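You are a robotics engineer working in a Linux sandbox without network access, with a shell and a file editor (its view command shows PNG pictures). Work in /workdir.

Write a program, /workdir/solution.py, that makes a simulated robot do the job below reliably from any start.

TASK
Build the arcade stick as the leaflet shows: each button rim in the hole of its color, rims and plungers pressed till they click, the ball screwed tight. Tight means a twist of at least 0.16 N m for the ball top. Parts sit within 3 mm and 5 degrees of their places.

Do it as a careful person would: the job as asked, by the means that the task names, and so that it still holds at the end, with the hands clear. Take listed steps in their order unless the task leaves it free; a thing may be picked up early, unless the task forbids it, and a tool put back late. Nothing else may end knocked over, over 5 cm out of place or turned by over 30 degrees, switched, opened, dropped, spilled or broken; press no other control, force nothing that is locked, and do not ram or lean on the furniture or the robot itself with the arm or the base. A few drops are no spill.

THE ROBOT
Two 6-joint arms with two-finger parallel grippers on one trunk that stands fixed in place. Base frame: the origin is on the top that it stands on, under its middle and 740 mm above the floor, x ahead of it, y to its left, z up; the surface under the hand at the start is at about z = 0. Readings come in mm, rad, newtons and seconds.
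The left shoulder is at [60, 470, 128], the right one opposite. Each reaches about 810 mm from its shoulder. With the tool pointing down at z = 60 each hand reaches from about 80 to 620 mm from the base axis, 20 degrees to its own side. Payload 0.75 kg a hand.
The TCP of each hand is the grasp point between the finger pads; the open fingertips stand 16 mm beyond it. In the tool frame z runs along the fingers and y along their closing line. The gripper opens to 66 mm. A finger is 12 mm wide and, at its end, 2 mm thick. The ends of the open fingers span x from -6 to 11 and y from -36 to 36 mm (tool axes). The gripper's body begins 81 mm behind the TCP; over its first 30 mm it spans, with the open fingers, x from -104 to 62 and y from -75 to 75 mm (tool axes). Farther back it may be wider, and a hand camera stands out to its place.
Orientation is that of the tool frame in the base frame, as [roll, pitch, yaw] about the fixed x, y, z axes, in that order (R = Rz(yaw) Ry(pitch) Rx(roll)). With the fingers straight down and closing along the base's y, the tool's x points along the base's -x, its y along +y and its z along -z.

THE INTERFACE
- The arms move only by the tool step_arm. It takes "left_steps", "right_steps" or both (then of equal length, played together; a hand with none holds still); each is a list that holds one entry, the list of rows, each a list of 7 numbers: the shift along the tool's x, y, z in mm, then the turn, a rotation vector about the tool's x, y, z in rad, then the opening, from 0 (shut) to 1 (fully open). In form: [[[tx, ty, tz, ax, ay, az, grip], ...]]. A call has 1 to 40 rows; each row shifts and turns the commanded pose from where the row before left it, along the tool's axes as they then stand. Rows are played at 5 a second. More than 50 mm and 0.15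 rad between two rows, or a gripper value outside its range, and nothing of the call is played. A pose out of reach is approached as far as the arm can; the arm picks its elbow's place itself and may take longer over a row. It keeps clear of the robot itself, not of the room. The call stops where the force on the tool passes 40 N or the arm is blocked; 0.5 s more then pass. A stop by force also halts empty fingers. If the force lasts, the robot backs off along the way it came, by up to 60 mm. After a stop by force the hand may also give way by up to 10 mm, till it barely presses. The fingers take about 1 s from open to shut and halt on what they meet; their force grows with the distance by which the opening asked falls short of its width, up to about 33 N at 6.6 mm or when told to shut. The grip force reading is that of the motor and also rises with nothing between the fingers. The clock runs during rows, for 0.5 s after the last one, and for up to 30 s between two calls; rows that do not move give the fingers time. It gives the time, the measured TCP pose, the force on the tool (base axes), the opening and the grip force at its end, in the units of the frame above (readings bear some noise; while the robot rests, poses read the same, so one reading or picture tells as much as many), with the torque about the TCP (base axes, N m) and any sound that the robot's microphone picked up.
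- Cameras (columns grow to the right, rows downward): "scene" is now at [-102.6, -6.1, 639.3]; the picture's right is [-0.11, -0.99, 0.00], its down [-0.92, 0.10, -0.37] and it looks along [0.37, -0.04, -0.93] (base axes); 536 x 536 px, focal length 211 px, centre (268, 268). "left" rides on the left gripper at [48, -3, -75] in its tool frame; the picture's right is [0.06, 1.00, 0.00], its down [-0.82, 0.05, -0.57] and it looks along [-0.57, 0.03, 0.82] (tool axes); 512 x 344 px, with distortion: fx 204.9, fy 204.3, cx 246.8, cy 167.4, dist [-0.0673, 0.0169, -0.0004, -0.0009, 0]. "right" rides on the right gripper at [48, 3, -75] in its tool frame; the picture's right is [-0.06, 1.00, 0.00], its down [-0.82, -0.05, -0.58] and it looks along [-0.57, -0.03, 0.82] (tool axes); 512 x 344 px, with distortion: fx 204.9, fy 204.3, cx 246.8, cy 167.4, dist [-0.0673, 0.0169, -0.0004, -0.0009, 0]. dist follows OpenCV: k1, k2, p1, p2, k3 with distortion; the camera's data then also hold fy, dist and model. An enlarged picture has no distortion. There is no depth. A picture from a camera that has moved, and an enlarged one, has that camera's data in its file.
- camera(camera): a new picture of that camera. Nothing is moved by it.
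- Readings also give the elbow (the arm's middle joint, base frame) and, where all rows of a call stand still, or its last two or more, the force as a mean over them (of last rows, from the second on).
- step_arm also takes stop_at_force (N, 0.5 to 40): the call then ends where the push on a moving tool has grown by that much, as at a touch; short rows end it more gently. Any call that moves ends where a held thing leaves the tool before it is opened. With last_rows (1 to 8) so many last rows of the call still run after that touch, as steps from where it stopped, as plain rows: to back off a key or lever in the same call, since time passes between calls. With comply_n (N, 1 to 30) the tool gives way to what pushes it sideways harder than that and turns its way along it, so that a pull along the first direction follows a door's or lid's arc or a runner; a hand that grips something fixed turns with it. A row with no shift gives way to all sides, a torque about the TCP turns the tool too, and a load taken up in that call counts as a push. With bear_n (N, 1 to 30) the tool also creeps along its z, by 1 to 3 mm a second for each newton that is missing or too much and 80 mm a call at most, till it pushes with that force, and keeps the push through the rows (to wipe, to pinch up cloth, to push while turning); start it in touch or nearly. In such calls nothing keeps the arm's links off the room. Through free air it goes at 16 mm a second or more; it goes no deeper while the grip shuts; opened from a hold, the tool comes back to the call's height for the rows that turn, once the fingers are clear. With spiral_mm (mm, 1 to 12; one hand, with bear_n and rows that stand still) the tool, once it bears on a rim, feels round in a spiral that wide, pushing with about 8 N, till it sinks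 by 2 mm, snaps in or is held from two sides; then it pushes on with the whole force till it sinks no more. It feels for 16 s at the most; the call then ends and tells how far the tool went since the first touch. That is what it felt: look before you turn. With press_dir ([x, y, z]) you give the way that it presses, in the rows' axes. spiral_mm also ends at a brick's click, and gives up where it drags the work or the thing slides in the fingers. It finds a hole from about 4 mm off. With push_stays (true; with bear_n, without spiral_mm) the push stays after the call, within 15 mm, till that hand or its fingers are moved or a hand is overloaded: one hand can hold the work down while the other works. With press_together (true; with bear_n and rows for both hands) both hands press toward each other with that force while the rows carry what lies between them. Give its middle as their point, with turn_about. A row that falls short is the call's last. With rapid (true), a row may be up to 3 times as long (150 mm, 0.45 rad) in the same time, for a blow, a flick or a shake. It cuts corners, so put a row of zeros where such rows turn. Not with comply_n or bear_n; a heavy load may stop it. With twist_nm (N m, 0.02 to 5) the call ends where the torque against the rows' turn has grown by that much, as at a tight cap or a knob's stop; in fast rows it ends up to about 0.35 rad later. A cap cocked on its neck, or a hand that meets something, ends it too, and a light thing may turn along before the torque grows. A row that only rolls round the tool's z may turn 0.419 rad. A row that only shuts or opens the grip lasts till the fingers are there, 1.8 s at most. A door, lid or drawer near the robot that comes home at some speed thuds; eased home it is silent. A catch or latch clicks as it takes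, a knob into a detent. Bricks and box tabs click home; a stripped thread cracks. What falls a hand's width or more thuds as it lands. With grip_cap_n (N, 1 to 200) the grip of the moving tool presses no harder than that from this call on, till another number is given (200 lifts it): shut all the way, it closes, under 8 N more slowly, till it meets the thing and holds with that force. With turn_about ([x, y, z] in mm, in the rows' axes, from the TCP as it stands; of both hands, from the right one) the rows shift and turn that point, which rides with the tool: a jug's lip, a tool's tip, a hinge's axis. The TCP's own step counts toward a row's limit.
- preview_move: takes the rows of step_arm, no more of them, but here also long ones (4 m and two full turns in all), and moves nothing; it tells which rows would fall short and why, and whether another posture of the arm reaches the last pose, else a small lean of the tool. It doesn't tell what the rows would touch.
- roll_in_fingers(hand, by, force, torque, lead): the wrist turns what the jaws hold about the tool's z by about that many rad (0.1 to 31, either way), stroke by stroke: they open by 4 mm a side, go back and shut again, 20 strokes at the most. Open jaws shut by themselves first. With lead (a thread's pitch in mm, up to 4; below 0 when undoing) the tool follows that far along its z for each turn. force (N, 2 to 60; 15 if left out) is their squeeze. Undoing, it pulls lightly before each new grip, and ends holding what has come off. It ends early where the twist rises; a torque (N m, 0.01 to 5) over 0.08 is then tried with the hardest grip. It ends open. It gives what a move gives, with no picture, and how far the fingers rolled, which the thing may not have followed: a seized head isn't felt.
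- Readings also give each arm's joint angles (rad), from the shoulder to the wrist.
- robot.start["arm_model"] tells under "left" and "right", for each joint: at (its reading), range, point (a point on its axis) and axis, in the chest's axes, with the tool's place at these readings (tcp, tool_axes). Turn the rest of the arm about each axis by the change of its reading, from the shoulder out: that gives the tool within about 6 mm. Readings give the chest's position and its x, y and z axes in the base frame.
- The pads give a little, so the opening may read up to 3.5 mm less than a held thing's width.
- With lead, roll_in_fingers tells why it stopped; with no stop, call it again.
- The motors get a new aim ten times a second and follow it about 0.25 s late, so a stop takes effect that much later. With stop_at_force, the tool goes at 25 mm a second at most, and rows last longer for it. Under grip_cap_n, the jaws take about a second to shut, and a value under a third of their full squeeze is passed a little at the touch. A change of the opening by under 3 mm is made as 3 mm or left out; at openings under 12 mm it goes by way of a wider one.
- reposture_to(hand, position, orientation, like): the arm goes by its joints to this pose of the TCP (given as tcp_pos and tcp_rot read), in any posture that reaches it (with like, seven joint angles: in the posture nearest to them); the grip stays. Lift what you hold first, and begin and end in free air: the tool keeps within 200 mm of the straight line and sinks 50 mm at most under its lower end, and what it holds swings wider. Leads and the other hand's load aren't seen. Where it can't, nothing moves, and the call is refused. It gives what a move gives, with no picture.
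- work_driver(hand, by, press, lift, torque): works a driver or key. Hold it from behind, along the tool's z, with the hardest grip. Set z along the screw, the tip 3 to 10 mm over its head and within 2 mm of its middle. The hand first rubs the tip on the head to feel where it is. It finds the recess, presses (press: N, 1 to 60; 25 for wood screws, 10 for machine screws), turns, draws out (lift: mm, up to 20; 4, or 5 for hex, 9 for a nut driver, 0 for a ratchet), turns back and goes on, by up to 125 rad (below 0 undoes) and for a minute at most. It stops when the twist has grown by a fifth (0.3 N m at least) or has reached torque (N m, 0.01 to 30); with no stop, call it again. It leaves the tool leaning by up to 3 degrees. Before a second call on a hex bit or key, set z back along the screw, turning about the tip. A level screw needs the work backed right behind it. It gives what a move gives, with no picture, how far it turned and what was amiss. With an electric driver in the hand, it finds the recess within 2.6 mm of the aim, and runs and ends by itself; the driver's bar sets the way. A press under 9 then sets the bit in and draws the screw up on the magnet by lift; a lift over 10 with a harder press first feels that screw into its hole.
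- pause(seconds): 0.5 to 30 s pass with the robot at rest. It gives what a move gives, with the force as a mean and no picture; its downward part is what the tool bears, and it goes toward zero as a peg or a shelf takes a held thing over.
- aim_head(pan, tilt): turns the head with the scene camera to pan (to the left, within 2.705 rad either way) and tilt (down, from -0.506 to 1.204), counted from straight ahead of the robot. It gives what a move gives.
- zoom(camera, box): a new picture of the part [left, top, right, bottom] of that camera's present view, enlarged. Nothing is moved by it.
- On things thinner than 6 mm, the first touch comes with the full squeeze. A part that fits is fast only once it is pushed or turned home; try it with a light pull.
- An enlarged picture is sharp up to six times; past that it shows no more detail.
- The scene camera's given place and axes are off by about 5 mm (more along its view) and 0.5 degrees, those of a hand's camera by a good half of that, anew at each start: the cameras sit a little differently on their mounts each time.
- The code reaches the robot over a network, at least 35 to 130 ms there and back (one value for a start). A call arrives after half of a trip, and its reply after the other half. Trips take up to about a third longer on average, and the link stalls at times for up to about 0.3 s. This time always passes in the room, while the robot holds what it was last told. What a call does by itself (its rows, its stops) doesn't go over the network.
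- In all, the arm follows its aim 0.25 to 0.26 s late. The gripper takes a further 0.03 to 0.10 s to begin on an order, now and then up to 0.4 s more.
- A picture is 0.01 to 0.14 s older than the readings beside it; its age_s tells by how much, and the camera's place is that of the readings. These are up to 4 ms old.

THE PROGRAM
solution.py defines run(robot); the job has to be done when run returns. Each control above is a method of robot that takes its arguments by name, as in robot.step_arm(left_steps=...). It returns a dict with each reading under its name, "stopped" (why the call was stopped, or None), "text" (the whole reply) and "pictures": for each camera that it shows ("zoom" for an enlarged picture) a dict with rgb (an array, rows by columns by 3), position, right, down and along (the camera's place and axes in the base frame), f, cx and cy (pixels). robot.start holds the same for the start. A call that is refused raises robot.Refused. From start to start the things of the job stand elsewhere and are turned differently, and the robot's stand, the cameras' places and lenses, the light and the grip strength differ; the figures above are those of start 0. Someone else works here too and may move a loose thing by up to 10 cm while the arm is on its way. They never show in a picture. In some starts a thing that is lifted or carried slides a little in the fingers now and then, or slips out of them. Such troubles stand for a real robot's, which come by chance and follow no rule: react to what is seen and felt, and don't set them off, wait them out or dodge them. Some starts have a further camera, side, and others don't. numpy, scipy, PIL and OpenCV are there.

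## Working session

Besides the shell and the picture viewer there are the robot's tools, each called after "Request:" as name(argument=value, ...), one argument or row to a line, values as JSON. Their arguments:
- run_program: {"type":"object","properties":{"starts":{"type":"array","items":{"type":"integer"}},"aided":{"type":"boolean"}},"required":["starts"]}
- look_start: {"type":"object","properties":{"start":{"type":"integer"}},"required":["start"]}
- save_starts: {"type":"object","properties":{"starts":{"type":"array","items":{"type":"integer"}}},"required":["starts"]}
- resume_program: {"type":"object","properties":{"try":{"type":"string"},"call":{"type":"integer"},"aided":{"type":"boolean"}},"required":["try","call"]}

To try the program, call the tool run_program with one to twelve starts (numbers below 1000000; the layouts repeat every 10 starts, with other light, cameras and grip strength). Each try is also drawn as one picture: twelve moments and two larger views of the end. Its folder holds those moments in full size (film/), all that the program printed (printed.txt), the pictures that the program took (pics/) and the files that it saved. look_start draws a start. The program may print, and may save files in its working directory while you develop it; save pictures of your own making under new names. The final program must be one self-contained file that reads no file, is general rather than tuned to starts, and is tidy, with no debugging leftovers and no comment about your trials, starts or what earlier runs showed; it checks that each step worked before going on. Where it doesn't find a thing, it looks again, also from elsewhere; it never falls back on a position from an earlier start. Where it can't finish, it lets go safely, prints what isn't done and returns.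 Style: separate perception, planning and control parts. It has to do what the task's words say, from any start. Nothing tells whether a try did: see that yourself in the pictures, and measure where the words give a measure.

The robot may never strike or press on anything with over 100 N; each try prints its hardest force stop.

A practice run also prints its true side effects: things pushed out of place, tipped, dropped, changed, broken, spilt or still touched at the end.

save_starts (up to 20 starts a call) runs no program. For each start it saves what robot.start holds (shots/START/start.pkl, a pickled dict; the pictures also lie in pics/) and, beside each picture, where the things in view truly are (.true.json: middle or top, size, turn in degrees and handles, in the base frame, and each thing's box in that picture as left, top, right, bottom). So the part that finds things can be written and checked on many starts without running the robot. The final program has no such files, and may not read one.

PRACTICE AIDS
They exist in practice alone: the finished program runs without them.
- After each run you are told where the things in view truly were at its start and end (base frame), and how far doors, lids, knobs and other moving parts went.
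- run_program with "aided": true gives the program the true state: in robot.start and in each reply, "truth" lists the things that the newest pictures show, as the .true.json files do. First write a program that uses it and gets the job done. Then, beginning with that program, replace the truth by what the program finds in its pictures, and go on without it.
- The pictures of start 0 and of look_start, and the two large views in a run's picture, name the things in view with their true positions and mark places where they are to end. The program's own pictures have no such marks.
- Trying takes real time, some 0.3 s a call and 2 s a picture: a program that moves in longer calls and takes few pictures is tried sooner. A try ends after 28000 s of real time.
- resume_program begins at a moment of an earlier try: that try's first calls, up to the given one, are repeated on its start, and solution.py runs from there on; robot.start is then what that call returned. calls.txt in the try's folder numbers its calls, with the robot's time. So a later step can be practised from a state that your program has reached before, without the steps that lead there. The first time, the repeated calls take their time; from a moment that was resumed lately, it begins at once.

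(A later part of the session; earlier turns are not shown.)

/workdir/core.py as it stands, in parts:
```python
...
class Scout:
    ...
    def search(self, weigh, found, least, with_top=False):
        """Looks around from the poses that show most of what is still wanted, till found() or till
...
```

Request:
run_program(
  starts=[153,154,155,156,157,158,159,160,161,162],
)

```text
start 153: the program ran to its end; ended at 1558 s after 1288 calls; force stops 0; side effects: none; picture: runs/051_start153/film.png
truly, at the start (base frame, mm): arcade stick case middle [183.0, -55.0, 47.0], turned -83.0 degrees; dust cover middle [385.0, -288.0, 15.0], turned -92.0 degrees; shaft sleeve middle [419.0, -432.0, 7.0], turned 91.0 degrees; red button rim middle [332.0, 137.0, 12.0], turned 157.0 degrees; yellow button rim middle [269.0, 244.0, 12.0], turned -54.0 degrees; green button rim middle [194.0, 244.0, 12.0], turned 173.0 degrees; blue button rim middle [119.0, 190.0, 12.0], turned -152.0 degrees; orange button rim middle [296.0, 428.0, 12.0], turned 82.0 degrees; purple button rim middle [267.0, 325.0, 12.0], turned -32.0 degrees; pink button rim middle [419.0, 220.0, 12.0], turned 168.0 degrees; teal button rim middle [336.0, 59.0, 12.0], turned -83.0 degrees; white plunger middle [253.0, -285.0, 11.0], turned 75.0 degrees; white plunger middle [322.0, -258.0, 11.0], turned 79.0 degrees; white plunger middle [453.0, -392.0, 11.0], turned 30.0 degrees; white plunger middle [333.0, -78.0, 11.0], turned -93.0 degrees; small black plunger middle [357.0, -26.0, 9.0], turned 145.0 degrees
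truly, at the end (base frame, mm): arcade stick case middle [182.0, -56.0, 47.0], turned -82.0 degrees; dust cover middle [150.0, 33.0, 54.0], turned 45.0 degrees; shaft sleeve middle [150.0, 33.0, 69.0], turned -173.0 degrees; red button rim middle [181.0, -44.0, 48.0], turned -171.0 degrees; yellow button rim middle [197.0, -90.0, 48.0], turned 22.0 degrees; green button rim middle [199.0, -138.0, 48.0], turned -69.0 degrees; blue button rim middle [130.0, -46.0, 48.0], turned -106.0 degrees; orange button rim middle [147.0, -93.0, 48.0], turned 150.0 degrees; purple button rim middle [149.0, -141.0, 48.0], turned -142.0 degrees; pink button rim middle [251.0, -119.0, 48.0], turned 165.0 degrees; teal button rim middle [257.0, -163.0, 48.0], turned -84.0 degrees; white plunger middle [197.0, -90.0, 56.0], turned 108.0 degrees; white plunger middle [199.0, -138.0, 56.0], turned 106.0 degrees; white plunger middle [181.0, -44.0, 56.0], turned 91.0 degrees; white plunger middle [149.0, -141.0, 56.0], turned -74.0 degrees; white plunger middle [130.0, -46.0, 56.0], turned -5.0 degrees
teal rim in its hole: done
pink rim in its hole: done
green rim in its hole: done
yellow rim in its hole: done
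red rim in its hole: done
purple rim in its hole: done
orange rim in its hole: done
blue rim in its hole: done
black plunger in the teal rim: done
black plunger in the pink rim: done
white plunger in the green rim: done
white plunger in the yellow rim: done
white plunger in the red rim: done
white plunger in the purple rim: done
white plunger in the orange rim: done
white plunger in the blue rim: done
dust cover on the shaft: done
sleeve on the shaft: done
ball on the shaft: done

start 154: the program ran to its end; ended at 1509 s after 1305 calls; force stops 0; side effects: none; picture: runs/051_start154/film.png
truly, at the start (base frame, mm): arcade stick case middle [255.0, -50.0, 47.0], turned -90.0 degrees; dust cover middle [367.0, -284.0, 15.0], turned -87.0 degrees; shaft sleeve middle [424.0, -156.0, 14.0], turned -61.0 degrees; red button rim middle [64.0, 322.0, 12.0], turned 175.0 degrees; yellow button rim middle [219.0, 239.0, 12.0], turned -109.0 degrees; green button rim middle [258.0, 164.0, 12.0], turned -162.0 degrees; blue button rim middle [217.0, 316.0, 12.0], turned -125.0 degrees; orange button rim middle [328.0, 249.0, 12.0], turned 76.0 degrees; purple button rim middle [129.0, 316.0, 12.0], turned 70.0 degrees; pink button rim middle [26.0, 220.0, 12.0], turned -73.0 degrees; teal button rim middle [137.0, 249.0, 12.0], turned -86.0 degrees; white plunger middle [300.0, -264.0, 11.0], turned -1.0 degrees; white plunger middle [265.0, -329.0, 11.0], turned -63.0 degrees; white plunger middle [377.0, -208.0, 11.0], turned 122.0 degrees; white plunger middle [285.0, -464.0, 11.0], turned 152.0 degrees; ball top middle [455.0, -392.0, 16.0], turned -136.0 degrees
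truly, at the end (base frame, mm): arcade stick case middle [248.0, -52.0, 47.0], turned -88.0 degrees; dust cover middle [224.0, 38.0, 54.0], turned 51.0 degrees; shaft sleeve middle [225.0, 39.0, 69.0], turned 18.0 degrees; red button rim middle [248.0, -40.0, 48.0], turned -15.0 degrees; yellow button rim middle [260.0, -88.0, 48.0], turned -170.0 degrees; green button rim middle [258.0, -136.0, 48.0], turned -82.0 degrees; blue button rim middle [198.0, -39.0, 48.0], turned -62.0 degrees; orange button rim middle [210.0, -86.0, 48.0], turned -150.0 degrees; pink button rim middle [311.0, -122.0, 48.0], turned -129.0 degrees; teal button rim middle [313.0, -166.0, 48.0], turned -172.0 degrees; white plunger middle [248.0, -40.0, 56.0], turned 31.0 degrees; white plunger middle [198.0, -39.0, 56.0], turned 27.0 degrees; white plunger middle [208.0, -134.0, 56.0], turned 154.0 degrees; ball top middle [225.0, 39.0, 100.0], turned 110.0 degrees; orange bottle hood middle [310.0, 550.0, 24.0], turned -90.0 degrees; peg block middle [370.0, -352.0, 11.0], turned -87.0 degrees
teal rim in its hole: done
pink rim in its hole: done
green rim in its hole: done
yellow rim in its hole: done
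red rim in its hole: done
purple rim in its hole: done
orange rim in its hole: done
blue rim in its hole: done
black plunger in the teal rim: done
black plunger in the pink rim: done
white plunger in the green rim: done
white plunger in the yellow rim: done
white plunger in the red rim: done
white plunger in the purple rim: done
white plunger in the orange rim: done
white plunger in the blue rim: done
dust cover on the shaft: done
sleeve on the shaft: done
ball on the shaft: done

start 155: the program ran to its end; ended at 1540 s after 1316 calls; force stops 0; side effects: none; picture: runs/051_start155/film.png
truly, at the start (base frame, mm): arcade stick case middle [325.0, -7.0, 47.0], turned -91.0 degrees; dust cover middle [398.0, -237.0, 15.0], turned -90.0 degrees; shaft sleeve middle [347.0, -268.0, 14.0], turned 177.0 degrees; red button rim middle [184.0, 3.0, 12.0], turned -44.0 degrees; yellow button rim middle [104.0, 202.0, 12.0], turned -166.0 degrees; green button rim middle [369.0, 240.0, 12.0], turned 55.0 degrees; blue button rim middle [214.0, 410.0, 12.0], turned 84.0 degrees; orange button rim middle [459.0, 293.0, 12.0], turned -37.0 degrees; purple button rim middle [451.0, 421.0, 12.0], turned -123.0 degrees; pink button rim middle [230.0, 317.0, 12.0], turned 85.0 degrees; teal button rim middle [164.0, 184.0, 12.0], turned 156.0 degrees; white plunger middle [340.0, -455.0, 11.0], turned 5.0 degrees; white plunger middle [542.0, -276.0, 11.0], turned 47.0 degrees; white plunger middle [78.0, -51.0, 11.0], turned -15.0 degrees; white plunger middle [245.0, -240.0, 11.0], turned 35.0 degrees; white plunger middle [412.0, -471.0, 11.0], turned -126.0 degrees
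truly, at the end (base frame, mm): arcade stick case middle [325.0, -7.0, 47.0], turned -91.0 degrees; dust cover middle [306.0, 86.0, 54.0], turned -91.0 degrees; shaft sleeve middle [306.0, 85.0, 69.0], turned -119.0 degrees; red button rim middle [325.0, 5.0, 48.0], turned 40.0 degrees; yellow button rim middle [334.0, -43.0, 48.0], turned 134.0 degrees; green button rim middle [329.0, -91.0, 48.0], turned 131.0 degrees; blue button rim middle [275.0, 10.0, 48.0], turned 159.0 degrees; orange button rim middle [284.0, -38.0, 48.0], turned -96.0 degrees; purple button rim middle [279.0, -86.0, 48.0], turned -15.0 degrees; pink button rim middle [383.0, -80.0, 48.0], turned -25.0 degrees; teal button rim middle [383.0, -124.0, 48.0], turned 97.0 degrees; white plunger middle [334.0, -43.0, 56.0], turned -85.0 degrees; white plunger middle [279.0, -86.0, 56.0], turned 77.0 degrees; white plunger middle [284.0, -38.0, 56.0], turned -51.0 degrees; white plunger middle [325.0, 5.0, 56.0], turned -34.0 degrees; white plunger middle [329.0, -91.0, 56.0], turned -68.0 degrees
teal rim in its hole: done
pink rim in its hole: done
green rim in its hole: done
yellow rim in its hole: done
red rim in its hole: done
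purple rim in its hole: done
orange rim in its hole: done
blue rim in its hole: done
black plunger in the teal rim: done
black plunger in the pink rim: done
white plunger in the green rim: done
white plunger in the yellow rim: done
white plunger in the red rim: done
white plunger in the purple rim: done
white plunger in the orange rim: done
white plunger in the blue rim: done
dust cover on the shaft: done
sleeve on the shaft: done
ball on the shaft: done

start 156: the program ran to its end; ended at 1530 s after 1267 calls; force stops 0; side effects: none; picture: runs/051_start156/film.png
truly, at the start (base frame, mm): arcade stick case middle [341.0, 9.0, 47.0], turned -1.0 degrees; dust cover middle [420.0, -244.0, 15.0], turned -98.0 degrees; shaft sleeve middle [299.0, -402.0, 14.0], turned -11.0 degrees; red button rim middle [461.0, 273.0, 12.0], turned -141.0 degrees; yellow button rim middle [251.0, 161.0, 12.0], turned 136.0 degrees; green button rim middle [427.0, 146.0, 12.0], turned 74.0 degrees; blue button rim middle [238.0, 299.0, 12.0], turned 63.0 degrees; orange button rim middle [477.0, 390.0, 12.0], turned -19.0 degrees; purple button rim middle [154.0, 237.0, 12.0], turned 87.0 degrees; pink button rim middle [302.0, 275.0, 12.0], turned -131.0 degrees; teal button rim middle [174.0, 326.0, 12.0], turned 125.0 degrees; white plunger middle [277.0, -172.0, 11.0], turned -54.0 degrees; white plunger middle [589.0, -363.0, 11.0], turned -162.0 degrees; white plunger middle [134.0, -117.0, 11.0], turned 176.0 degrees; white plunger middle [220.0, -256.0, 11.0], turned -161.0 degrees; white plunger middle [143.0, 56.0, 11.0], turned -179.0 degrees
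truly, at the end (base frame, mm): arcade stick case middle [341.0, 9.0, 47.0], turned -1.0 degrees; dust cover middle [249.0, -9.0, 54.0], turned 37.0 degrees; red button rim middle [329.0, 9.0, 48.0], turned -107.0 degrees; yellow button rim middle [377.0, 18.0, 48.0], turned 91.0 degrees; green button rim middle [425.0, 14.0, 48.0], turned 105.0 degrees; blue button rim middle [324.0, -41.0, 48.0], turned -15.0 degrees; orange button rim middle [372.0, -31.0, 48.0], turned -93.0 degrees; purple button rim middle [420.0, -36.0, 48.0], turned -164.0 degrees; pink button rim middle [414.0, 68.0, 48.0], turned -25.0 degrees; teal button rim middle [458.0, 67.0, 48.0], turned -130.0 degrees; white plunger middle [377.0, 18.0, 56.0], turned -143.0 degrees; white plunger middle [324.0, -41.0, 56.0], turned -119.0 degrees; white plunger middle [329.0, 9.0, 56.0], turned 84.0 degrees; white plunger middle [372.0, -31.0, 56.0], turned -122.0 degrees; white plunger middle [425.0, 14.0, 56.0], turned -137.0 degrees; white plunger middle [420.0, -36.0, 56.0], turned -64.0 degrees
teal rim in its hole: done
pink rim in its hole: done
green rim in its hole: done
yellow rim in its hole: done
red rim in its hole: done
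purple rim in its hole: done
orange rim in its hole: done
blue rim in its hole: done
black plunger in the teal rim: done
black plunger in the pink rim: done
white plunger in the green rim: done
white plunger in the yellow rim: the white plunger is not where it was
white plunger in the yellow rim: done
white plunger in the red rim: done
white plunger in the purple rim: done
white plunger in the orange rim: done
white plunger in the blue rim: done
dust cover on the shaft: done
sleeve on the shaft: done
ball on the shaft: done

start 157: the program ran to its end; ended at 1482 s after 1250 calls; force stops 0; side effects: none; picture: runs/051_start157/film.png
truly, at the start (base frame, mm): arcade stick case middle [280.0, 1.0, 47.0], turned -97.0 degrees; dust cover middle [432.0, -224.0, 15.0], turned -99.0 degrees; shaft sleeve middle [525.0, -288.0, 14.0], turned 21.0 degrees; red button rim middle [154.0, 226.0, 12.0], turned -145.0 degrees; yellow button rim middle [426.0, 266.0, 12.0], turned 106.0 degrees; green button rim middle [264.0, 286.0, 12.0], turned 37.0 degrees; blue button rim middle [366.0, 247.0, 12.0], turned -67.0 degrees; orange button rim middle [406.0, 408.0, 12.0], turned 101.0 degrees; purple button rim middle [554.0, 268.0, 12.0], turned 74.0 degrees; pink button rim middle [429.0, -18.0, 12.0], turned -63.0 degrees; teal button rim middle [456.0, 166.0, 12.0], turned -89.0 degrees; white plunger middle [87.0, -105.0, 11.0], turned 1.0 degrees; white plunger middle [157.0, -242.0, 11.0], turned -80.0 degrees; white plunger middle [130.0, -80.0, 11.0], turned 168.0 degrees; white plunger middle [307.0, -227.0, 11.0], turned -131.0 degrees; white plunger middle [275.0, -351.0, 11.0], turned -81.0 degrees
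truly, at the end (base frame, mm): arcade stick case middle [280.0, 1.0, 47.0], turned -97.0 degrees; dust cover middle [271.0, 95.0, 54.0], turned -98.0 degrees; shaft sleeve middle [271.0, 94.0, 69.0], turned 50.0 degrees; red button rim middle [281.0, 13.0, 48.0], turned -68.0 degrees; yellow button rim middle [285.0, -36.0, 48.0], turned 50.0 degrees; green button rim middle [275.0, -83.0, 48.0], turned 128.0 degrees; blue button rim middle [232.0, 23.0, 48.0], turned -105.0 degrees; orange button rim middle [236.0, -26.0, 48.0], turned 26.0 degrees; purple button rim middle [226.0, -73.0, 48.0], turned 28.0 degrees; pink button rim middle [330.0, -78.0, 48.0], turned -51.0 degrees; teal button rim middle [325.0, -122.0, 48.0], turned -86.0 degrees; white plunger middle [226.0, -73.0, 56.0], turned -29.0 degrees; white plunger middle [281.0, 13.0, 56.0], turned -149.0 degrees; white plunger middle [236.0, -26.0, 56.0], turned 149.0 degrees; white plunger middle [232.0, 23.0, 56.0], turned 149.0 degrees; white plunger middle [275.0, -83.0, 56.0], turned -46.0 degrees
teal rim in its hole: done
pink rim in its hole: done
green rim in its hole: done
yellow rim in its hole: done
red rim in its hole: done
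purple rim in its hole: done
orange rim in its hole: done
blue rim in its hole: done
black plunger in the teal rim: done
black plunger in the pink rim: done
white plunger in the green rim: done
white plunger in the yellow rim: done
white plunger in the red rim: done
white plunger in the purple rim: done
white plunger in the orange rim: done
white plunger in the blue rim: done
dust cover on the shaft: done
sleeve on the shaft: done
ball on the shaft: done

start 158: the program ran to its end; ended at 1435 s after 1247 calls; force stops 0; side effects: none; picture: runs/051_start158/film.png
truly, at the start (base frame, mm): arcade stick case middle [312.0, -10.0, 47.0], turned 87.0 degrees; dust cover middle [459.0, -180.0, 15.0], turned -92.0 degrees; shaft sleeve middle [150.0, -104.0, 14.0], turned -169.0 degrees; red button rim middle [470.0, 196.0, 12.0], turned -3.0 degrees; yellow button rim middle [132.0, 20.0, 12.0], turned -59.0 degrees; green button rim middle [164.0, 278.0, 12.0], turned -8.0 degrees; blue button rim middle [392.0, 380.0, 12.0], turned 130.0 degrees; orange button rim middle [263.0, 410.0, 12.0], turned 166.0 degrees; purple button rim middle [312.0, 285.0, 12.0], turned 113.0 degrees; pink button rim middle [241.0, 232.0, 12.0], turned -158.0 degrees; teal button rim middle [311.0, 208.0, 12.0], turned 16.0 degrees; white plunger middle [264.0, -244.0, 11.0], turned -18.0 degrees; white plunger middle [525.0, -349.0, 11.0], turned 126.0 degrees; white plunger middle [98.0, -224.0, 11.0], turned 62.0 degrees; white plunger middle [159.0, -42.0, 11.0], turned -178.0 degrees; white plunger middle [454.0, 96.0, 11.0], turned -8.0 degrees
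truly, at the end (base frame, mm): arcade stick case middle [310.0, -11.0, 47.0], turned 87.0 degrees; dust cover middle [324.0, -104.0, 54.0], turned -47.0 degrees; shaft sleeve middle [325.0, -104.0, 69.0], turned 161.0 degrees; red button rim middle [309.0, -23.0, 48.0], turned -34.0 degrees; yellow button rim middle [302.0, 25.0, 48.0], turned 14.0 degrees; green button rim middle [309.0, 73.0, 48.0], turned -10.0 degrees; blue button rim middle [359.0, -30.0, 48.0], turned 57.0 degrees; orange button rim middle [352.0, 18.0, 48.0], turned 0.0 degrees; purple button rim middle [359.0, 66.0, 48.0], turned -157.0 degrees; pink button rim middle [255.0, 64.0, 48.0], turned -159.0 degrees; teal button rim middle [257.0, 108.0, 48.0], turned -1.0 degrees; white plunger middle [352.0, 18.0, 56.0], turned 43.0 degrees; white plunger middle [309.0, -23.0, 56.0], turned -136.0 degrees; white plunger middle [359.0, -30.0, 56.0], turned 128.0 degrees; white plunger middle [309.0, 73.0, 56.0], turned -165.0 degrees; white plunger middle [302.0, 25.0, 56.0], turned -21.0 degrees
teal rim in its hole: done
pink rim in its hole: done
green rim in its hole: done
yellow rim in its hole: done
red rim in its hole: done
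purple rim in its hole: done
orange rim in its hole: the orange rim is not where it was
orange rim in its hole: done
blue rim in its hole: done
black plunger in the teal rim: done
black plunger in the pink rim: done
white plunger in the green rim: done
white plunger in the yellow rim: done
white plunger in the red rim: done
white plunger in the purple rim: done
white plunger in the orange rim: done
white plunger in the blue rim: done
dust cover on the shaft: done
sleeve on the shaft: done
ball on the shaft: done

start 159: the program ran to its end; ended at 1578 s after 1328 calls; force stops 0; side effects: none; picture: runs/051_start159/film.png
truly, at the start (base frame, mm): arcade stick case middle [289.0, 3.0, 47.0], turned -95.0 degrees; dust cover middle [418.0, -226.0, 15.0], turned -86.0 degrees; shaft sleeve middle [375.0, -432.0, 14.0], turned -16.0 degrees; red button rim middle [443.0, 26.0, 12.0], turned 119.0 degrees; yellow button rim middle [152.0, 322.0, 12.0], turned -125.0 degrees; green button rim middle [231.0, 250.0, 12.0], turned 89.0 degrees; blue button rim middle [89.0, 168.0, 12.0], turned 101.0 degrees; orange button rim middle [343.0, 313.0, 12.0], turned 6.0 degrees; purple button rim middle [157.0, 211.0, 12.0], turned -79.0 degrees; pink button rim middle [485.0, 398.0, 12.0], turned 4.0 degrees; teal button rim middle [424.0, -48.0, 12.0], turned 0.0 degrees; white plunger middle [266.0, -409.0, 11.0], turned 142.0 degrees; white plunger middle [101.0, -76.0, 11.0], turned 98.0 degrees; white plunger middle [475.0, -150.0, 11.0], turned 28.0 degrees; white plunger middle [57.0, -112.0, 11.0], turned -78.0 degrees; white plunger middle [427.0, -158.0, 11.0], turned 149.0 degrees
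truly, at the end (base frame, mm): arcade stick case middle [288.0, 4.0, 47.0], turned -95.0 degrees; dust cover middle [276.0, 96.0, 54.0], turned -88.0 degrees; red button rim middle [289.0, 16.0, 48.0], turned 139.0 degrees; yellow button rim middle [295.0, -33.0, 48.0], turned 40.0 degrees; green button rim middle [287.0, -81.0, 48.0], turned -180.0 degrees; blue button rim middle [240.0, 24.0, 48.0], turned 146.0 degrees; orange button rim middle [246.0, -25.0, 48.0], turned -55.0 degrees; purple button rim middle [237.0, -72.0, 48.0], turned 63.0 degrees; pink button rim middle [342.0, -73.0, 48.0], turned 33.0 degrees; teal button rim middle [338.0, -117.0, 48.0], turned 19.0 degrees; white plunger middle [295.0, -33.0, 56.0], turned 143.0 degrees; white plunger middle [246.0, -25.0, 56.0], turned 87.0 degrees; white plunger middle [240.0, 24.0, 56.0], turned 56.0 degrees; white plunger middle [237.0, -72.0, 56.0], turned -91.0 degrees; white plunger middle [289.0, 16.0, 56.0], turned 165.0 degrees; white plunger middle [287.0, -81.0, 56.0], turned -177.0 degrees
teal rim in its hole: done
pink rim in its hole: done
green rim in its hole: done
yellow rim in its hole: done
red rim in its hole: the fingers missed the red rim
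red rim in its hole: done
purple rim in its hole: done
orange rim in its hole: done
blue rim in its hole: done
black plunger in the teal rim: done
black plunger in the pink rim: done
white plunger in the green rim: done
white plunger in the yellow rim: done
white plunger in the red rim: done
white plunger in the purple rim: done
white plunger in the orange rim: done
white plunger in the blue rim: done
dust cover on the shaft: done
sleeve on the shaft: done
ball on the shaft: done

start 160: the program ran to its end; ended at 1484 s after 1262 calls; force stops 0; side effects: none; picture: runs/051_start160/film.png
truly, at the start (base frame, mm): arcade stick case middle [208.0, -60.0, 47.0], turned -89.0 degrees; dust cover middle [370.0, -267.0, 15.0], turned -86.0 degrees; shaft sleeve middle [303.0, -456.0, 14.0], turned -64.0 degrees; red button rim middle [253.0, 263.0, 12.0], turned -81.0 degrees; yellow button rim middle [11.0, 285.0, 12.0], turned 122.0 degrees; green button rim middle [316.0, 261.0, 12.0], turned -148.0 degrees; blue button rim middle [327.0, 137.0, 12.0], turned -165.0 degrees; orange button rim middle [491.0, 220.0, 12.0], turned 63.0 degrees; purple button rim middle [71.0, 165.0, 12.0], turned -130.0 degrees; pink button rim middle [414.0, -49.0, 12.0], turned 152.0 degrees; teal button rim middle [401.0, 266.0, 12.0], turned 40.0 degrees; white plunger middle [55.0, -240.0, 11.0], turned -169.0 degrees; white plunger middle [402.0, -175.0, 11.0], turned -86.0 degrees; white plunger middle [6.0, -124.0, 11.0], turned -115.0 degrees; white plunger middle [257.0, -325.0, 11.0], turned 109.0 degrees; white plunger middle [433.0, -456.0, 11.0], turned 101.0 degrees
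truly, at the end (base frame, mm): arcade stick case middle [208.0, -60.0, 47.0], turned -88.0 degrees; dust cover middle [186.0, 32.0, 54.0], turned 48.0 degrees; red button rim middle [207.0, -48.0, 48.0], turned -2.0 degrees; yellow button rim middle [219.0, -95.0, 48.0], turned 51.0 degrees; green button rim middle [216.0, -143.0, 48.0], turned -56.0 degrees; blue button rim middle [157.0, -45.0, 48.0], turned -103.0 degrees; orange button rim middle [169.0, -93.0, 48.0], turned 48.0 degrees; purple button rim middle [166.0, -141.0, 48.0], turned 154.0 degrees; pink button rim middle [270.0, -130.0, 48.0], turned 170.0 degrees; teal button rim middle [271.0, -174.0, 48.0], turned 99.0 degrees; white plunger middle [219.0, -95.0, 56.0], turned 165.0 degrees; white plunger middle [207.0, -48.0, 56.0], turned -55.0 degrees; white plunger middle [166.0, -141.0, 56.0], turned -143.0 degrees; white plunger middle [169.0, -93.0, 56.0], turned 161.0 degrees; white plunger middle [216.0, -143.0, 56.0], turned 178.0 degrees; white plunger middle [157.0, -45.0, 56.0], turned 76.0 degrees
teal rim in its hole: done
pink rim in its hole: done
green rim in its hole: done
yellow rim in its hole: done
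red rim in its hole: done
purple rim in its hole: done
orange rim in its hole: done
blue rim in its hole: done
black plunger in the teal rim: done
black plunger in the pink rim: done
white plunger in the green rim: the white plunger is not where it was
white plunger in the green rim: done
white plunger in the yellow rim: done
white plunger in the red rim: done
white plunger in the purple rim: done
white plunger in the orange rim: done
white plunger in the blue rim: done
dust cover on the shaft: done
sleeve on the shaft: done
ball on the shaft: done

start 161: the program ran to its end; ended at 1495 s after 1217 calls; force stops 0; side effects: none; picture: runs/051_start161/film.png
truly, at the start (base frame, mm): arcade stick case middle [266.0, 38.0, 47.0], turned -153.0 degrees; dust cover middle [382.0, -157.0, 15.0], turned -90.0 degrees; shaft sleeve middle [122.0, -137.0, 14.0], turned -7.0 degrees; red button rim middle [39.0, 306.0, 12.0], turned 122.0 degrees; yellow button rim middle [317.0, 407.0, 12.0], turned 5.0 degrees; green button rim middle [325.0, 347.0, 12.0], turned -160.0 degrees; blue button rim middle [205.0, 245.0, 12.0], turned 155.0 degrees; orange button rim middle [247.0, 339.0, 12.0], turned 71.0 degrees; purple button rim middle [128.0, 263.0, 12.0], turned -92.0 degrees; pink button rim middle [165.0, 361.0, 12.0], turned 72.0 degrees; teal button rim middle [285.0, 254.0, 12.0], turned 3.0 degrees; white plunger middle [445.0, -376.0, 11.0], turned 60.0 degrees; white plunger middle [584.0, -210.0, 11.0], turned 163.0 degrees; white plunger middle [289.0, -296.0, 11.0], turned 146.0 degrees; white plunger middle [263.0, -388.0, 11.0], turned 166.0 degrees; white plunger middle [467.0, -197.0, 11.0], turned -44.0 degrees
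truly, at the end (base frame, mm): arcade stick case middle [266.0, 38.0, 47.0], turned -153.0 degrees; dust cover middle [339.0, 98.0, 54.0], turned 47.0 degrees; shaft sleeve middle [339.0, 98.0, 69.0], turned 20.0 degrees; red button rim middle [277.0, 44.0, 48.0], turned 78.0 degrees; yellow button rim middle [239.0, 13.0, 48.0], turned 64.0 degrees; green button rim middle [194.0, -5.0, 48.0], turned 155.0 degrees; blue button rim middle [258.0, 90.0, 48.0], turned 140.0 degrees; orange button rim middle [219.0, 59.0, 48.0], turned 42.0 degrees; purple button rim middle [175.0, 41.0, 48.0], turned -107.0 degrees; pink button rim middle [229.0, -48.0, 48.0], turned -178.0 degrees; teal button rim middle [190.0, -68.0, 48.0], turned 74.0 degrees; white plunger middle [239.0, 13.0, 56.0], turned 6.0 degrees; white plunger middle [258.0, 90.0, 56.0], turned -151.0 degrees; white plunger middle [194.0, -5.0, 56.0], turned 174.0 degrees; white plunger middle [277.0, 44.0, 56.0], turned 117.0 degrees; white plunger middle [219.0, 59.0, 56.0], turned -47.0 degrees
teal rim in its hole: done
pink rim in its hole: done
green rim in its hole: done
yellow rim in its hole: done
red rim in its hole: done
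purple rim in its hole: done
orange rim in its hole: done
blue rim in its hole: done
black plunger in the teal rim: done
black plunger in the pink rim: done
white plunger in the green rim: done
white plunger in the yellow rim: done
white plunger in the red rim: done
white plunger in the purple rim: done
white plunger in the orange rim: done
white plunger in the blue rim: done
dust cover on the shaft: done
sleeve on the shaft: done
ball on the shaft: done

start 162: the program ran to its end; ended at 1534 s after 1331 calls; force stops 0; side effects: none; picture: runs/051_start162/film.png
truly, at the start (base frame, mm): arcade stick case middle [286.0, 12.0, 47.0], turned -92.0 degrees; dust cover middle [459.0, -138.0, 15.0], turned -93.0 degrees; red button rim middle [373.0, 288.0, 12.0], turned 66.0 degrees; yellow button rim middle [407.0, 209.0, 12.0], turned -19.0 degrees; green button rim middle [375.0, 467.0, 12.0], turned 33.0 degrees; blue button rim middle [307.0, 270.0, 12.0], turned 63.0 degrees; orange button rim middle [435.0, 44.0, 12.0], turned 56.0 degrees; purple button rim middle [148.0, 284.0, 12.0], turned -35.0 degrees; pink button rim middle [248.0, 231.0, 12.0], turned 70.0 degrees; teal button rim middle [432.0, 143.0, 12.0], turned -161.0 degrees; white plunger middle [142.0, 38.0, 11.0], turned 139.0 degrees; white plunger middle [306.0, -279.0, 11.0], turned 179.0 degrees; white plunger middle [359.0, -454.0, 11.0], turned 9.0 degrees; white plunger middle [524.0, -304.0, 11.0], turned -149.0 degrees; white plunger middle [362.0, -227.0, 11.0], turned 135.0 degrees; small black plunger middle [318.0, -238.0, 9.0], turned 84.0 degrees
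truly, at the end (base frame, mm): arcade stick case middle [285.0, 13.0, 47.0], turned -92.0 degrees; dust cover middle [268.0, 106.0, 54.0], turned -89.0 degrees; red button rim middle [285.0, 25.0, 48.0], turned 142.0 degrees; yellow button rim middle [294.0, -24.0, 48.0], turned -78.0 degrees; green button rim middle [288.0, -71.0, 48.0], turned 171.0 degrees; blue button rim middle [236.0, 30.0, 48.0], turned 32.0 degrees; orange button rim middle [244.0, -18.0, 48.0], turned 79.0 degrees; pink button rim middle [343.0, -61.0, 48.0], turned 5.0 degrees; teal button rim middle [341.0, -105.0, 48.0], turned -160.0 degrees; white plunger middle [288.0, -71.0, 56.0], turned 144.0 degrees; small black plunger middle [343.0, -61.0, 56.0], turned -95.0 degrees; ball top middle [268.0, 105.0, 100.0], turned -74.0 degrees; orange bottle hood middle [360.0, 600.0, 24.0], turned -90.0 degrees; teal bottle collar middle [255.0, 600.0, 10.0], turned -90.0 degrees; teal bottle hood middle [360.0, 700.0, 24.0], turned -90.0 degrees; orange bottle collar middle [255.0, 700.0, 10.0], turned -90.0 degrees
teal rim in its hole: done
pink rim in its hole: done
green rim in its hole: done
yellow rim in its hole: done
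red rim in its hole: done
purple rim in its hole: done
orange rim in its hole: the fingers missed the orange rim
orange rim in its hole: done
blue rim in its hole: done
black plunger in the teal rim: done
black plunger in the pink rim: done
white plunger in the green rim: done
white plunger in the yellow rim: done
white plunger in the red rim: done
white plunger in the purple rim: done
white plunger in the orange rim: done
white plunger in the blue rim: done
dust cover on the shaft: done
sleeve on the shaft: done
ball on the shaft: done
```

```bash
cd /workdir && cat ends.py; python3 ends.py 051; python3 t_drift.py 051 2>&1 | tail -30
```

```text
import sys,glob,cv2,numpy as np,re
run=sys.argv[1]; ims=[]
for d in sorted(glob.glob(f'runs/{run}_start*')):
    f=sorted(glob.glob(d+'/film/*.png'))[-1]; im=cv2.imread(f)
    h,w=im.shape[:2]
    hsv=cv2.cvtColor(im,cv2.COLOR_BGR2HSV); m=((abs(hsv[...,0].astype(int)-116)<10)&(hsv[...,1]>120)).astype(np.uint8)
    m=cv2.morphologyEx(m,cv2.MORPH_CLOSE,np.ones((11,11)))
    n,l,s,c=cv2.connectedComponentsWithStats(m); k=1+np.argmax(s[1:,4]); x,y=c[k].astype(int); r=int(w*0.14)
    cr=cv2.resize(im[max(y-r,0):y+r,max(x-r,0):x+r],(380,380),interpolation=cv2.INTER_CUBIC)
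    cv2.putText(cr,d[-3:],(5,20),0,0.7,(255,255,255),2); ims.append(cr)
while len(ims)%4: ims.append(0*ims[0])
cv2.imwrite('a.png',np.vstack([np.hstack(ims[i:i+4]) for i in range(0,len(ims),4)]))
runs/051_start153 11 strokes; shaft [-2.4 -1.4] 0.6 counts 129 steps [[-0.1, -0.1], [-0.4, -0.5], [-0.4, 0.0], [0.1, -0.0], [-0.3, -0.4], [-0.3, -0.2], [-0.6, -0.4], [-0.0, 0.3], [-0.1, -0.3], [-0.2, 0.3]]
runs/051_start154 9 strokes; shaft [-10.6  -3.5] 2.4 counts 87 steps [[-0.4, -0.1], [0.2, -0.0], [0.1, 0.2], [-1.9, -1.2], [-4.5, -0.6], [-1.2, -0.6], [-0.3, -0.2], [-2.5, -1.0]]
runs/051_start155 9 strokes; shaft [-0.3  0.6] 4.0 counts 57 steps [[0.2, 0.2], [-0.2, -0.0], [0.1, 0.1], [-0.0, 0.1], [-0.2, -0.4], [0.0, 0.2], [-0.3, -0.1], [0.1, 0.6]]
runs/051_start156 9 strokes; shaft [0.2 0.2] -0.1 counts 70 steps [[-0.0, 0.2], [0.2, 0.3], [0.0, 0.2], [0.1, -0.5], [0.2, 0.0], [-0.2, 0.4], [-0.2, 0.3], [0.3, -0.6]]
runs/051_start157 9 strokes; shaft [0.1 0.5] 0.3 counts 57 steps [[0.3, 0.1], [-0.4, -0.0], [-0.0, 0.3], [-0.0, -0.0], [0.3, 0.0], [-0.5, -0.1], [-0.0, -0.2], [0.4, 0.3]]
runs/051_start158 9 strokes; shaft [-2.3 -1.9] -0.8 counts 118 steps [[0.1, -0.3], [-0.1, -0.3], [-0.6, -0.1], [-0.5, -0.3], [-1.3, -0.2], [0.3, -0.1], [-0.9, -0.2], [0.8, -0.5]]
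runs/051_start159 9 strokes; shaft [-1.   0.2] 0.3 counts 57 steps [[-0.3, 0.1], [0.2, -0.0], [-0.1, -0.3], [-0.3, 0.3], [0.1, -0.3], [0.1, 0.3], [-0.1, 0.3], [-0.6, -0.2]]
runs/051_start160 9 strokes; shaft [-0.6 -0.1] 0.1 counts 81 steps [[0.3, -0.0], [-0.5, 0.0], [0.2, -0.1], [-0.2, 0.4], [0.1, -0.2], [0.5, 0.1], [-0.4, -0.2], [-0.6, 0.0]]
runs/051_start161 9 strokes; shaft [-0.4  0.2] 0.1 counts 119 steps [[0.1, -0.1], [-0.1, 0.3], [-0.3, 0.1], [-0.1, 0.1], [-0.0, 0.1], [-0.0, -0.1], [-0.1, -0.0], [0.1, -0.2]]
runs/051_start162 9 strokes; shaft [-0.7  0.8] -1.2 counts 55 steps [[0.1, 0.4], [-0.4, 0.0], [-0.7, 0.2], [0.4, -0.1], [-0.1, 0.2], [-0.2, -0.1], [0.1, -0.2], [0.2, 0.3]]
```

View /workdir/a.png

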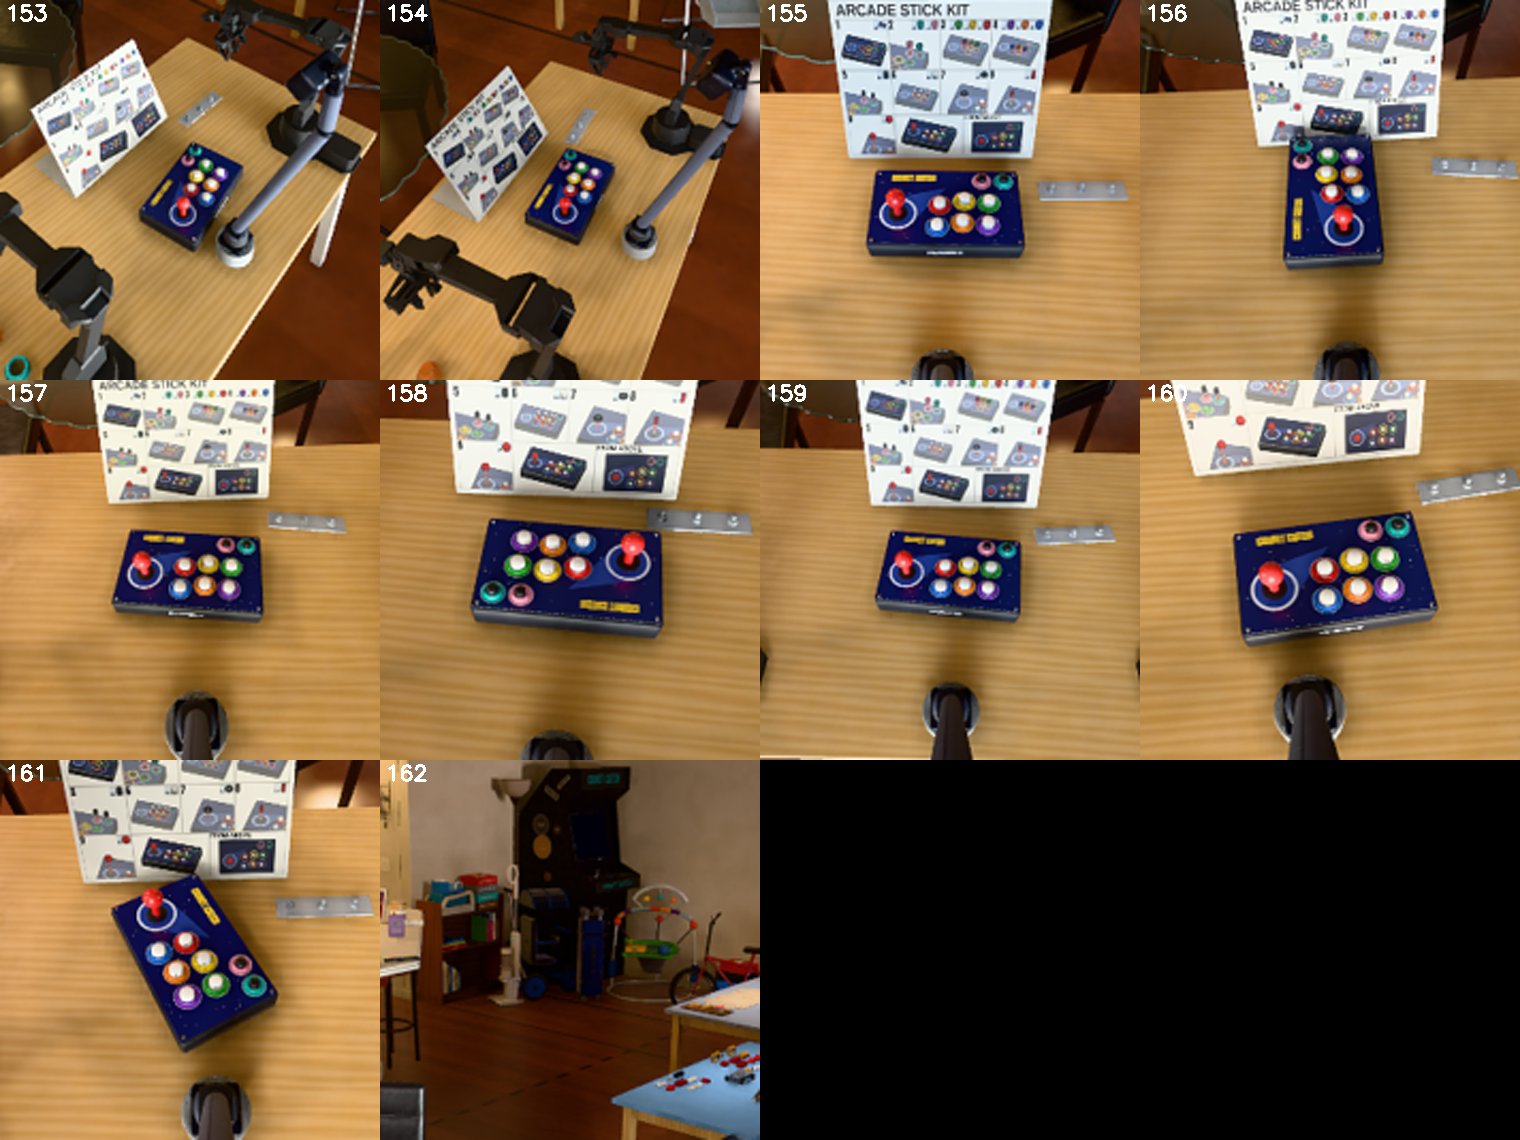

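View /workdir/runs/051_start162/film.png

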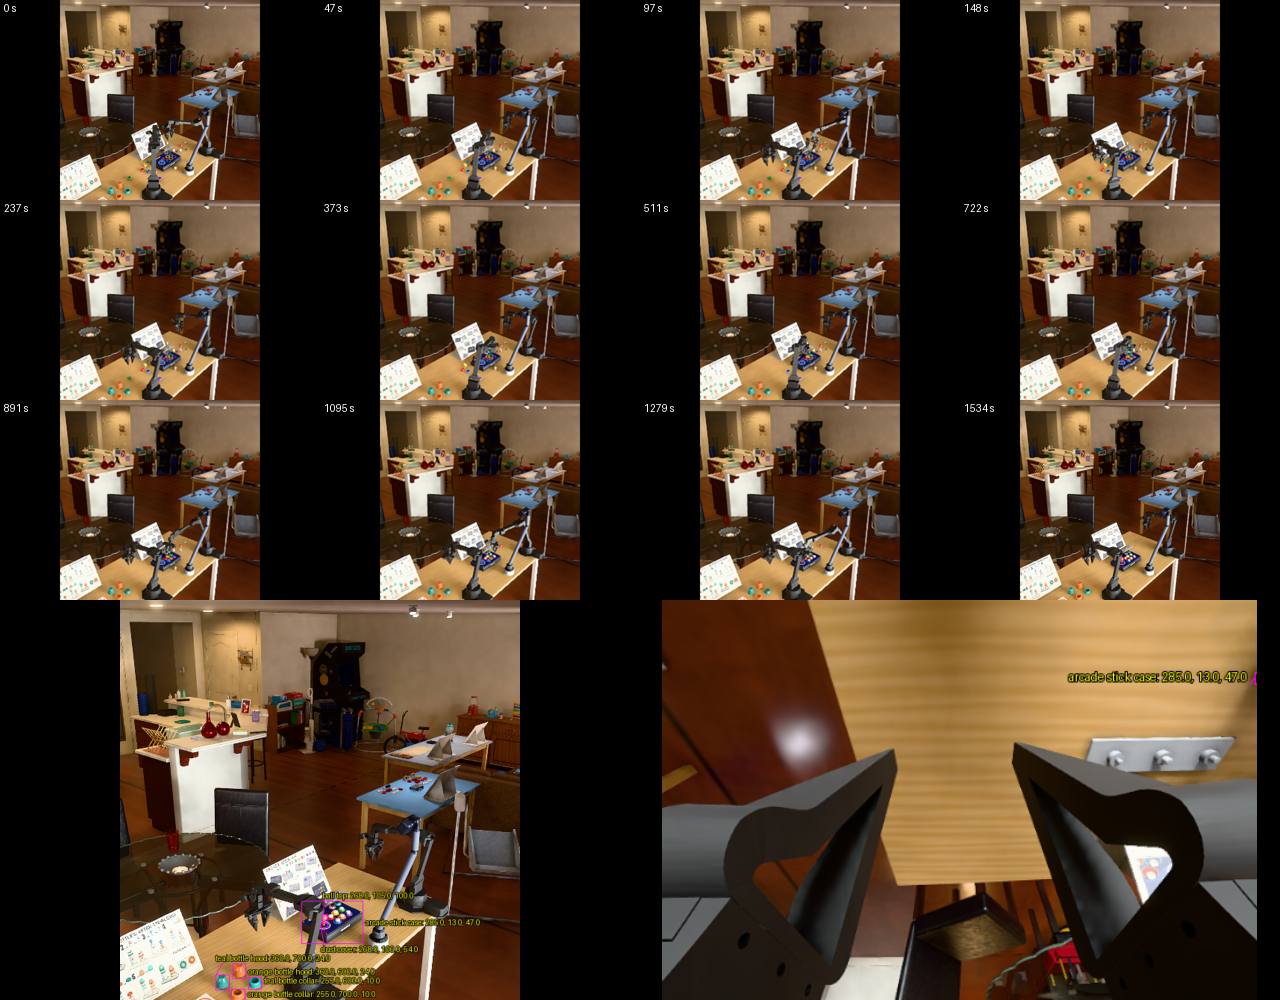

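```bash
cd /workdir && ls runs/051_start162 | head; head -c 1500 runs/051_start162/calls.txt; echo; ls runs/051_start162/pics | wc -l; cat zz.py; ls runs/051_start162/pics | head -20
```

```text
calls.txt
film
film.png
pics
printed.txt
solution.py
1 0.1 s camera
2 1.0 s reposture_to
3 1.1 s preview_move
4 4.7 s step_arm
5 5.6 s reposture_to
6 5.7 s preview_move
7 9.7 s step_arm
8 10.6 s step_arm
9 10.7 s zoom
10 11.2 s preview_move
11 15.4 s step_arm
12 16.3 s step_arm
13 16.4 s zoom
14 16.9 s preview_move
15 19.7 s step_arm
16 20.6 s step_arm
17 20.7 s zoom
18 21.2 s preview_move
19 26.4 s step_arm
20 27.4 s step_arm
21 27.4 s zoom
22 28.1 s preview_move
23 30.8 s step_arm
24 31.8 s step_arm
25 31.8 s zoom
26 32.6 s preview_move
27 34.6 s step_arm
28 35.5 s step_arm
29 35.6 s zoom
30 36.5 s preview_move
31 42.3 s step_arm
32 43.3 s step_arm
33 43.3 s zoom
34 44.8 s reposture_to
35 44.9 s preview_move
36 46.5 s step_arm
37 47.5 s step_arm
38 47.5 s zoom
39 48.6 s preview_move
40 56.6 s step_arm
41 56.8 s preview_move
42 64.8 s step_arm
43 65.7 s step_arm
44 65.8 s zoom
45 66.3 s preview_move
46 67.8 s step_arm
47 68.8 s step_arm
48 68.8 s zoom
49 69.4 s preview_move
50 73.6 s step_arm
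51 74.5 s step_arm
52 74.6 s zoom
53 75.2 s preview_move
54 77.8 s step_arm
55 78.7 s step_arm
56 78.8 s zoom
57 79.4 s preview_move
58 82.2 s step_arm
59 83.2 s step_arm
60 83.2 s zoom
61 84.5 s reposture_to
62 84.7 s preview_move
63 86.7 s step_arm
64 87.6 s step_arm
65 87.7 s zoom
66 88.6 s preview_move
67 97.2 s step_arm
68 98.1 s step_arm
69 98.2 s zoom
70 99.2 s preview_move
71 100.7 s step_arm
72 101.7 s step_arm
73 101.7 s zoom
74 102.9 s preview_move
75 108.7 s step_arm
76 108.7 s camera
77 109.8 s preview_move
78 113.6 s step_ar
376
import sys,glob,re,cv2,numpy as np
ims=[]
for arg in sys.argv[1:]:
    r,a,b=arg.split(':'); d=glob.glob(f'runs/{r}*')[0]
    fs=sorted(glob.glob(d+'/pics/*_zoom.png'),key=lambda f:int(re.search(r'(\d+)_zoom',f).group(1)))
    z=[(int(c[0]),float(c[1])) for c in (l.split() for l in open(d+'/calls.txt')) if c[3]=='zoom']
    for f,(n,t) in zip(fs,z):
        if int(a)<=n<=int(b):
            im=cv2.resize(cv2.imread(f),(375,253)); cv2.putText(im,f'{d[-3:]} {n} {t:.0f}s',(5,20),0,0.6,(255,255,255),2); ims.append(im)
while len(ims)%4: ims.append(0*ims[0])
cv2.imwrite('a.png',np.vstack([np.hstack(ims[i:i+4]) for i in range(0,len(ims),4)]))
000_left.json
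000_left.png
000_right.json
000_right.png
000_scene.json
000_scene.png
000_side.json
000_side.png
001_scene.json
001_scene.png
011_zoom.json
011_zoom.png
016_zoom.json
016_zoom.png
020_zoom.json
020_zoom.png
025_zoom.json
025_zoom.png
030_zoom.json
030_zoom.png
```

```bash
cd /workdir && python3 - <<'E'
import glob,re,cv2,numpy as np
for st in (159,162):
    d=f'runs/051_start{st}'
    fs=sorted(glob.glob(d+'/pics/*_zoom.png'),key=lambda f:int(re.search(r'(\d+)_zoom',f).group(1)))
    z=[(int(c[0]),float(c[1])) for c in (l.split() for l in open(d+'/calls.txt')) if c[3]=='zoom']
    ims=[]
    for f,(n,t) in zip(fs,z):
        if 330<t<760:
            im=cv2.resize(cv2.imread(f),(160,108)); cv2.putText(im,f'{n} {t:.0f}',(3,12),0,0.42,(255,255,255),1); ims.append(im)
    while len(ims)%10: ims.append(0*ims[0])
    cv2.imwrite({159:'a.png',162:'b.png'}[st],np.vstack([np.hstack(ims[i:i+10]) for i in range(0,len(ims),10)]))
    print(st,len(ims))
E
```

```text
159 50
162 50
```

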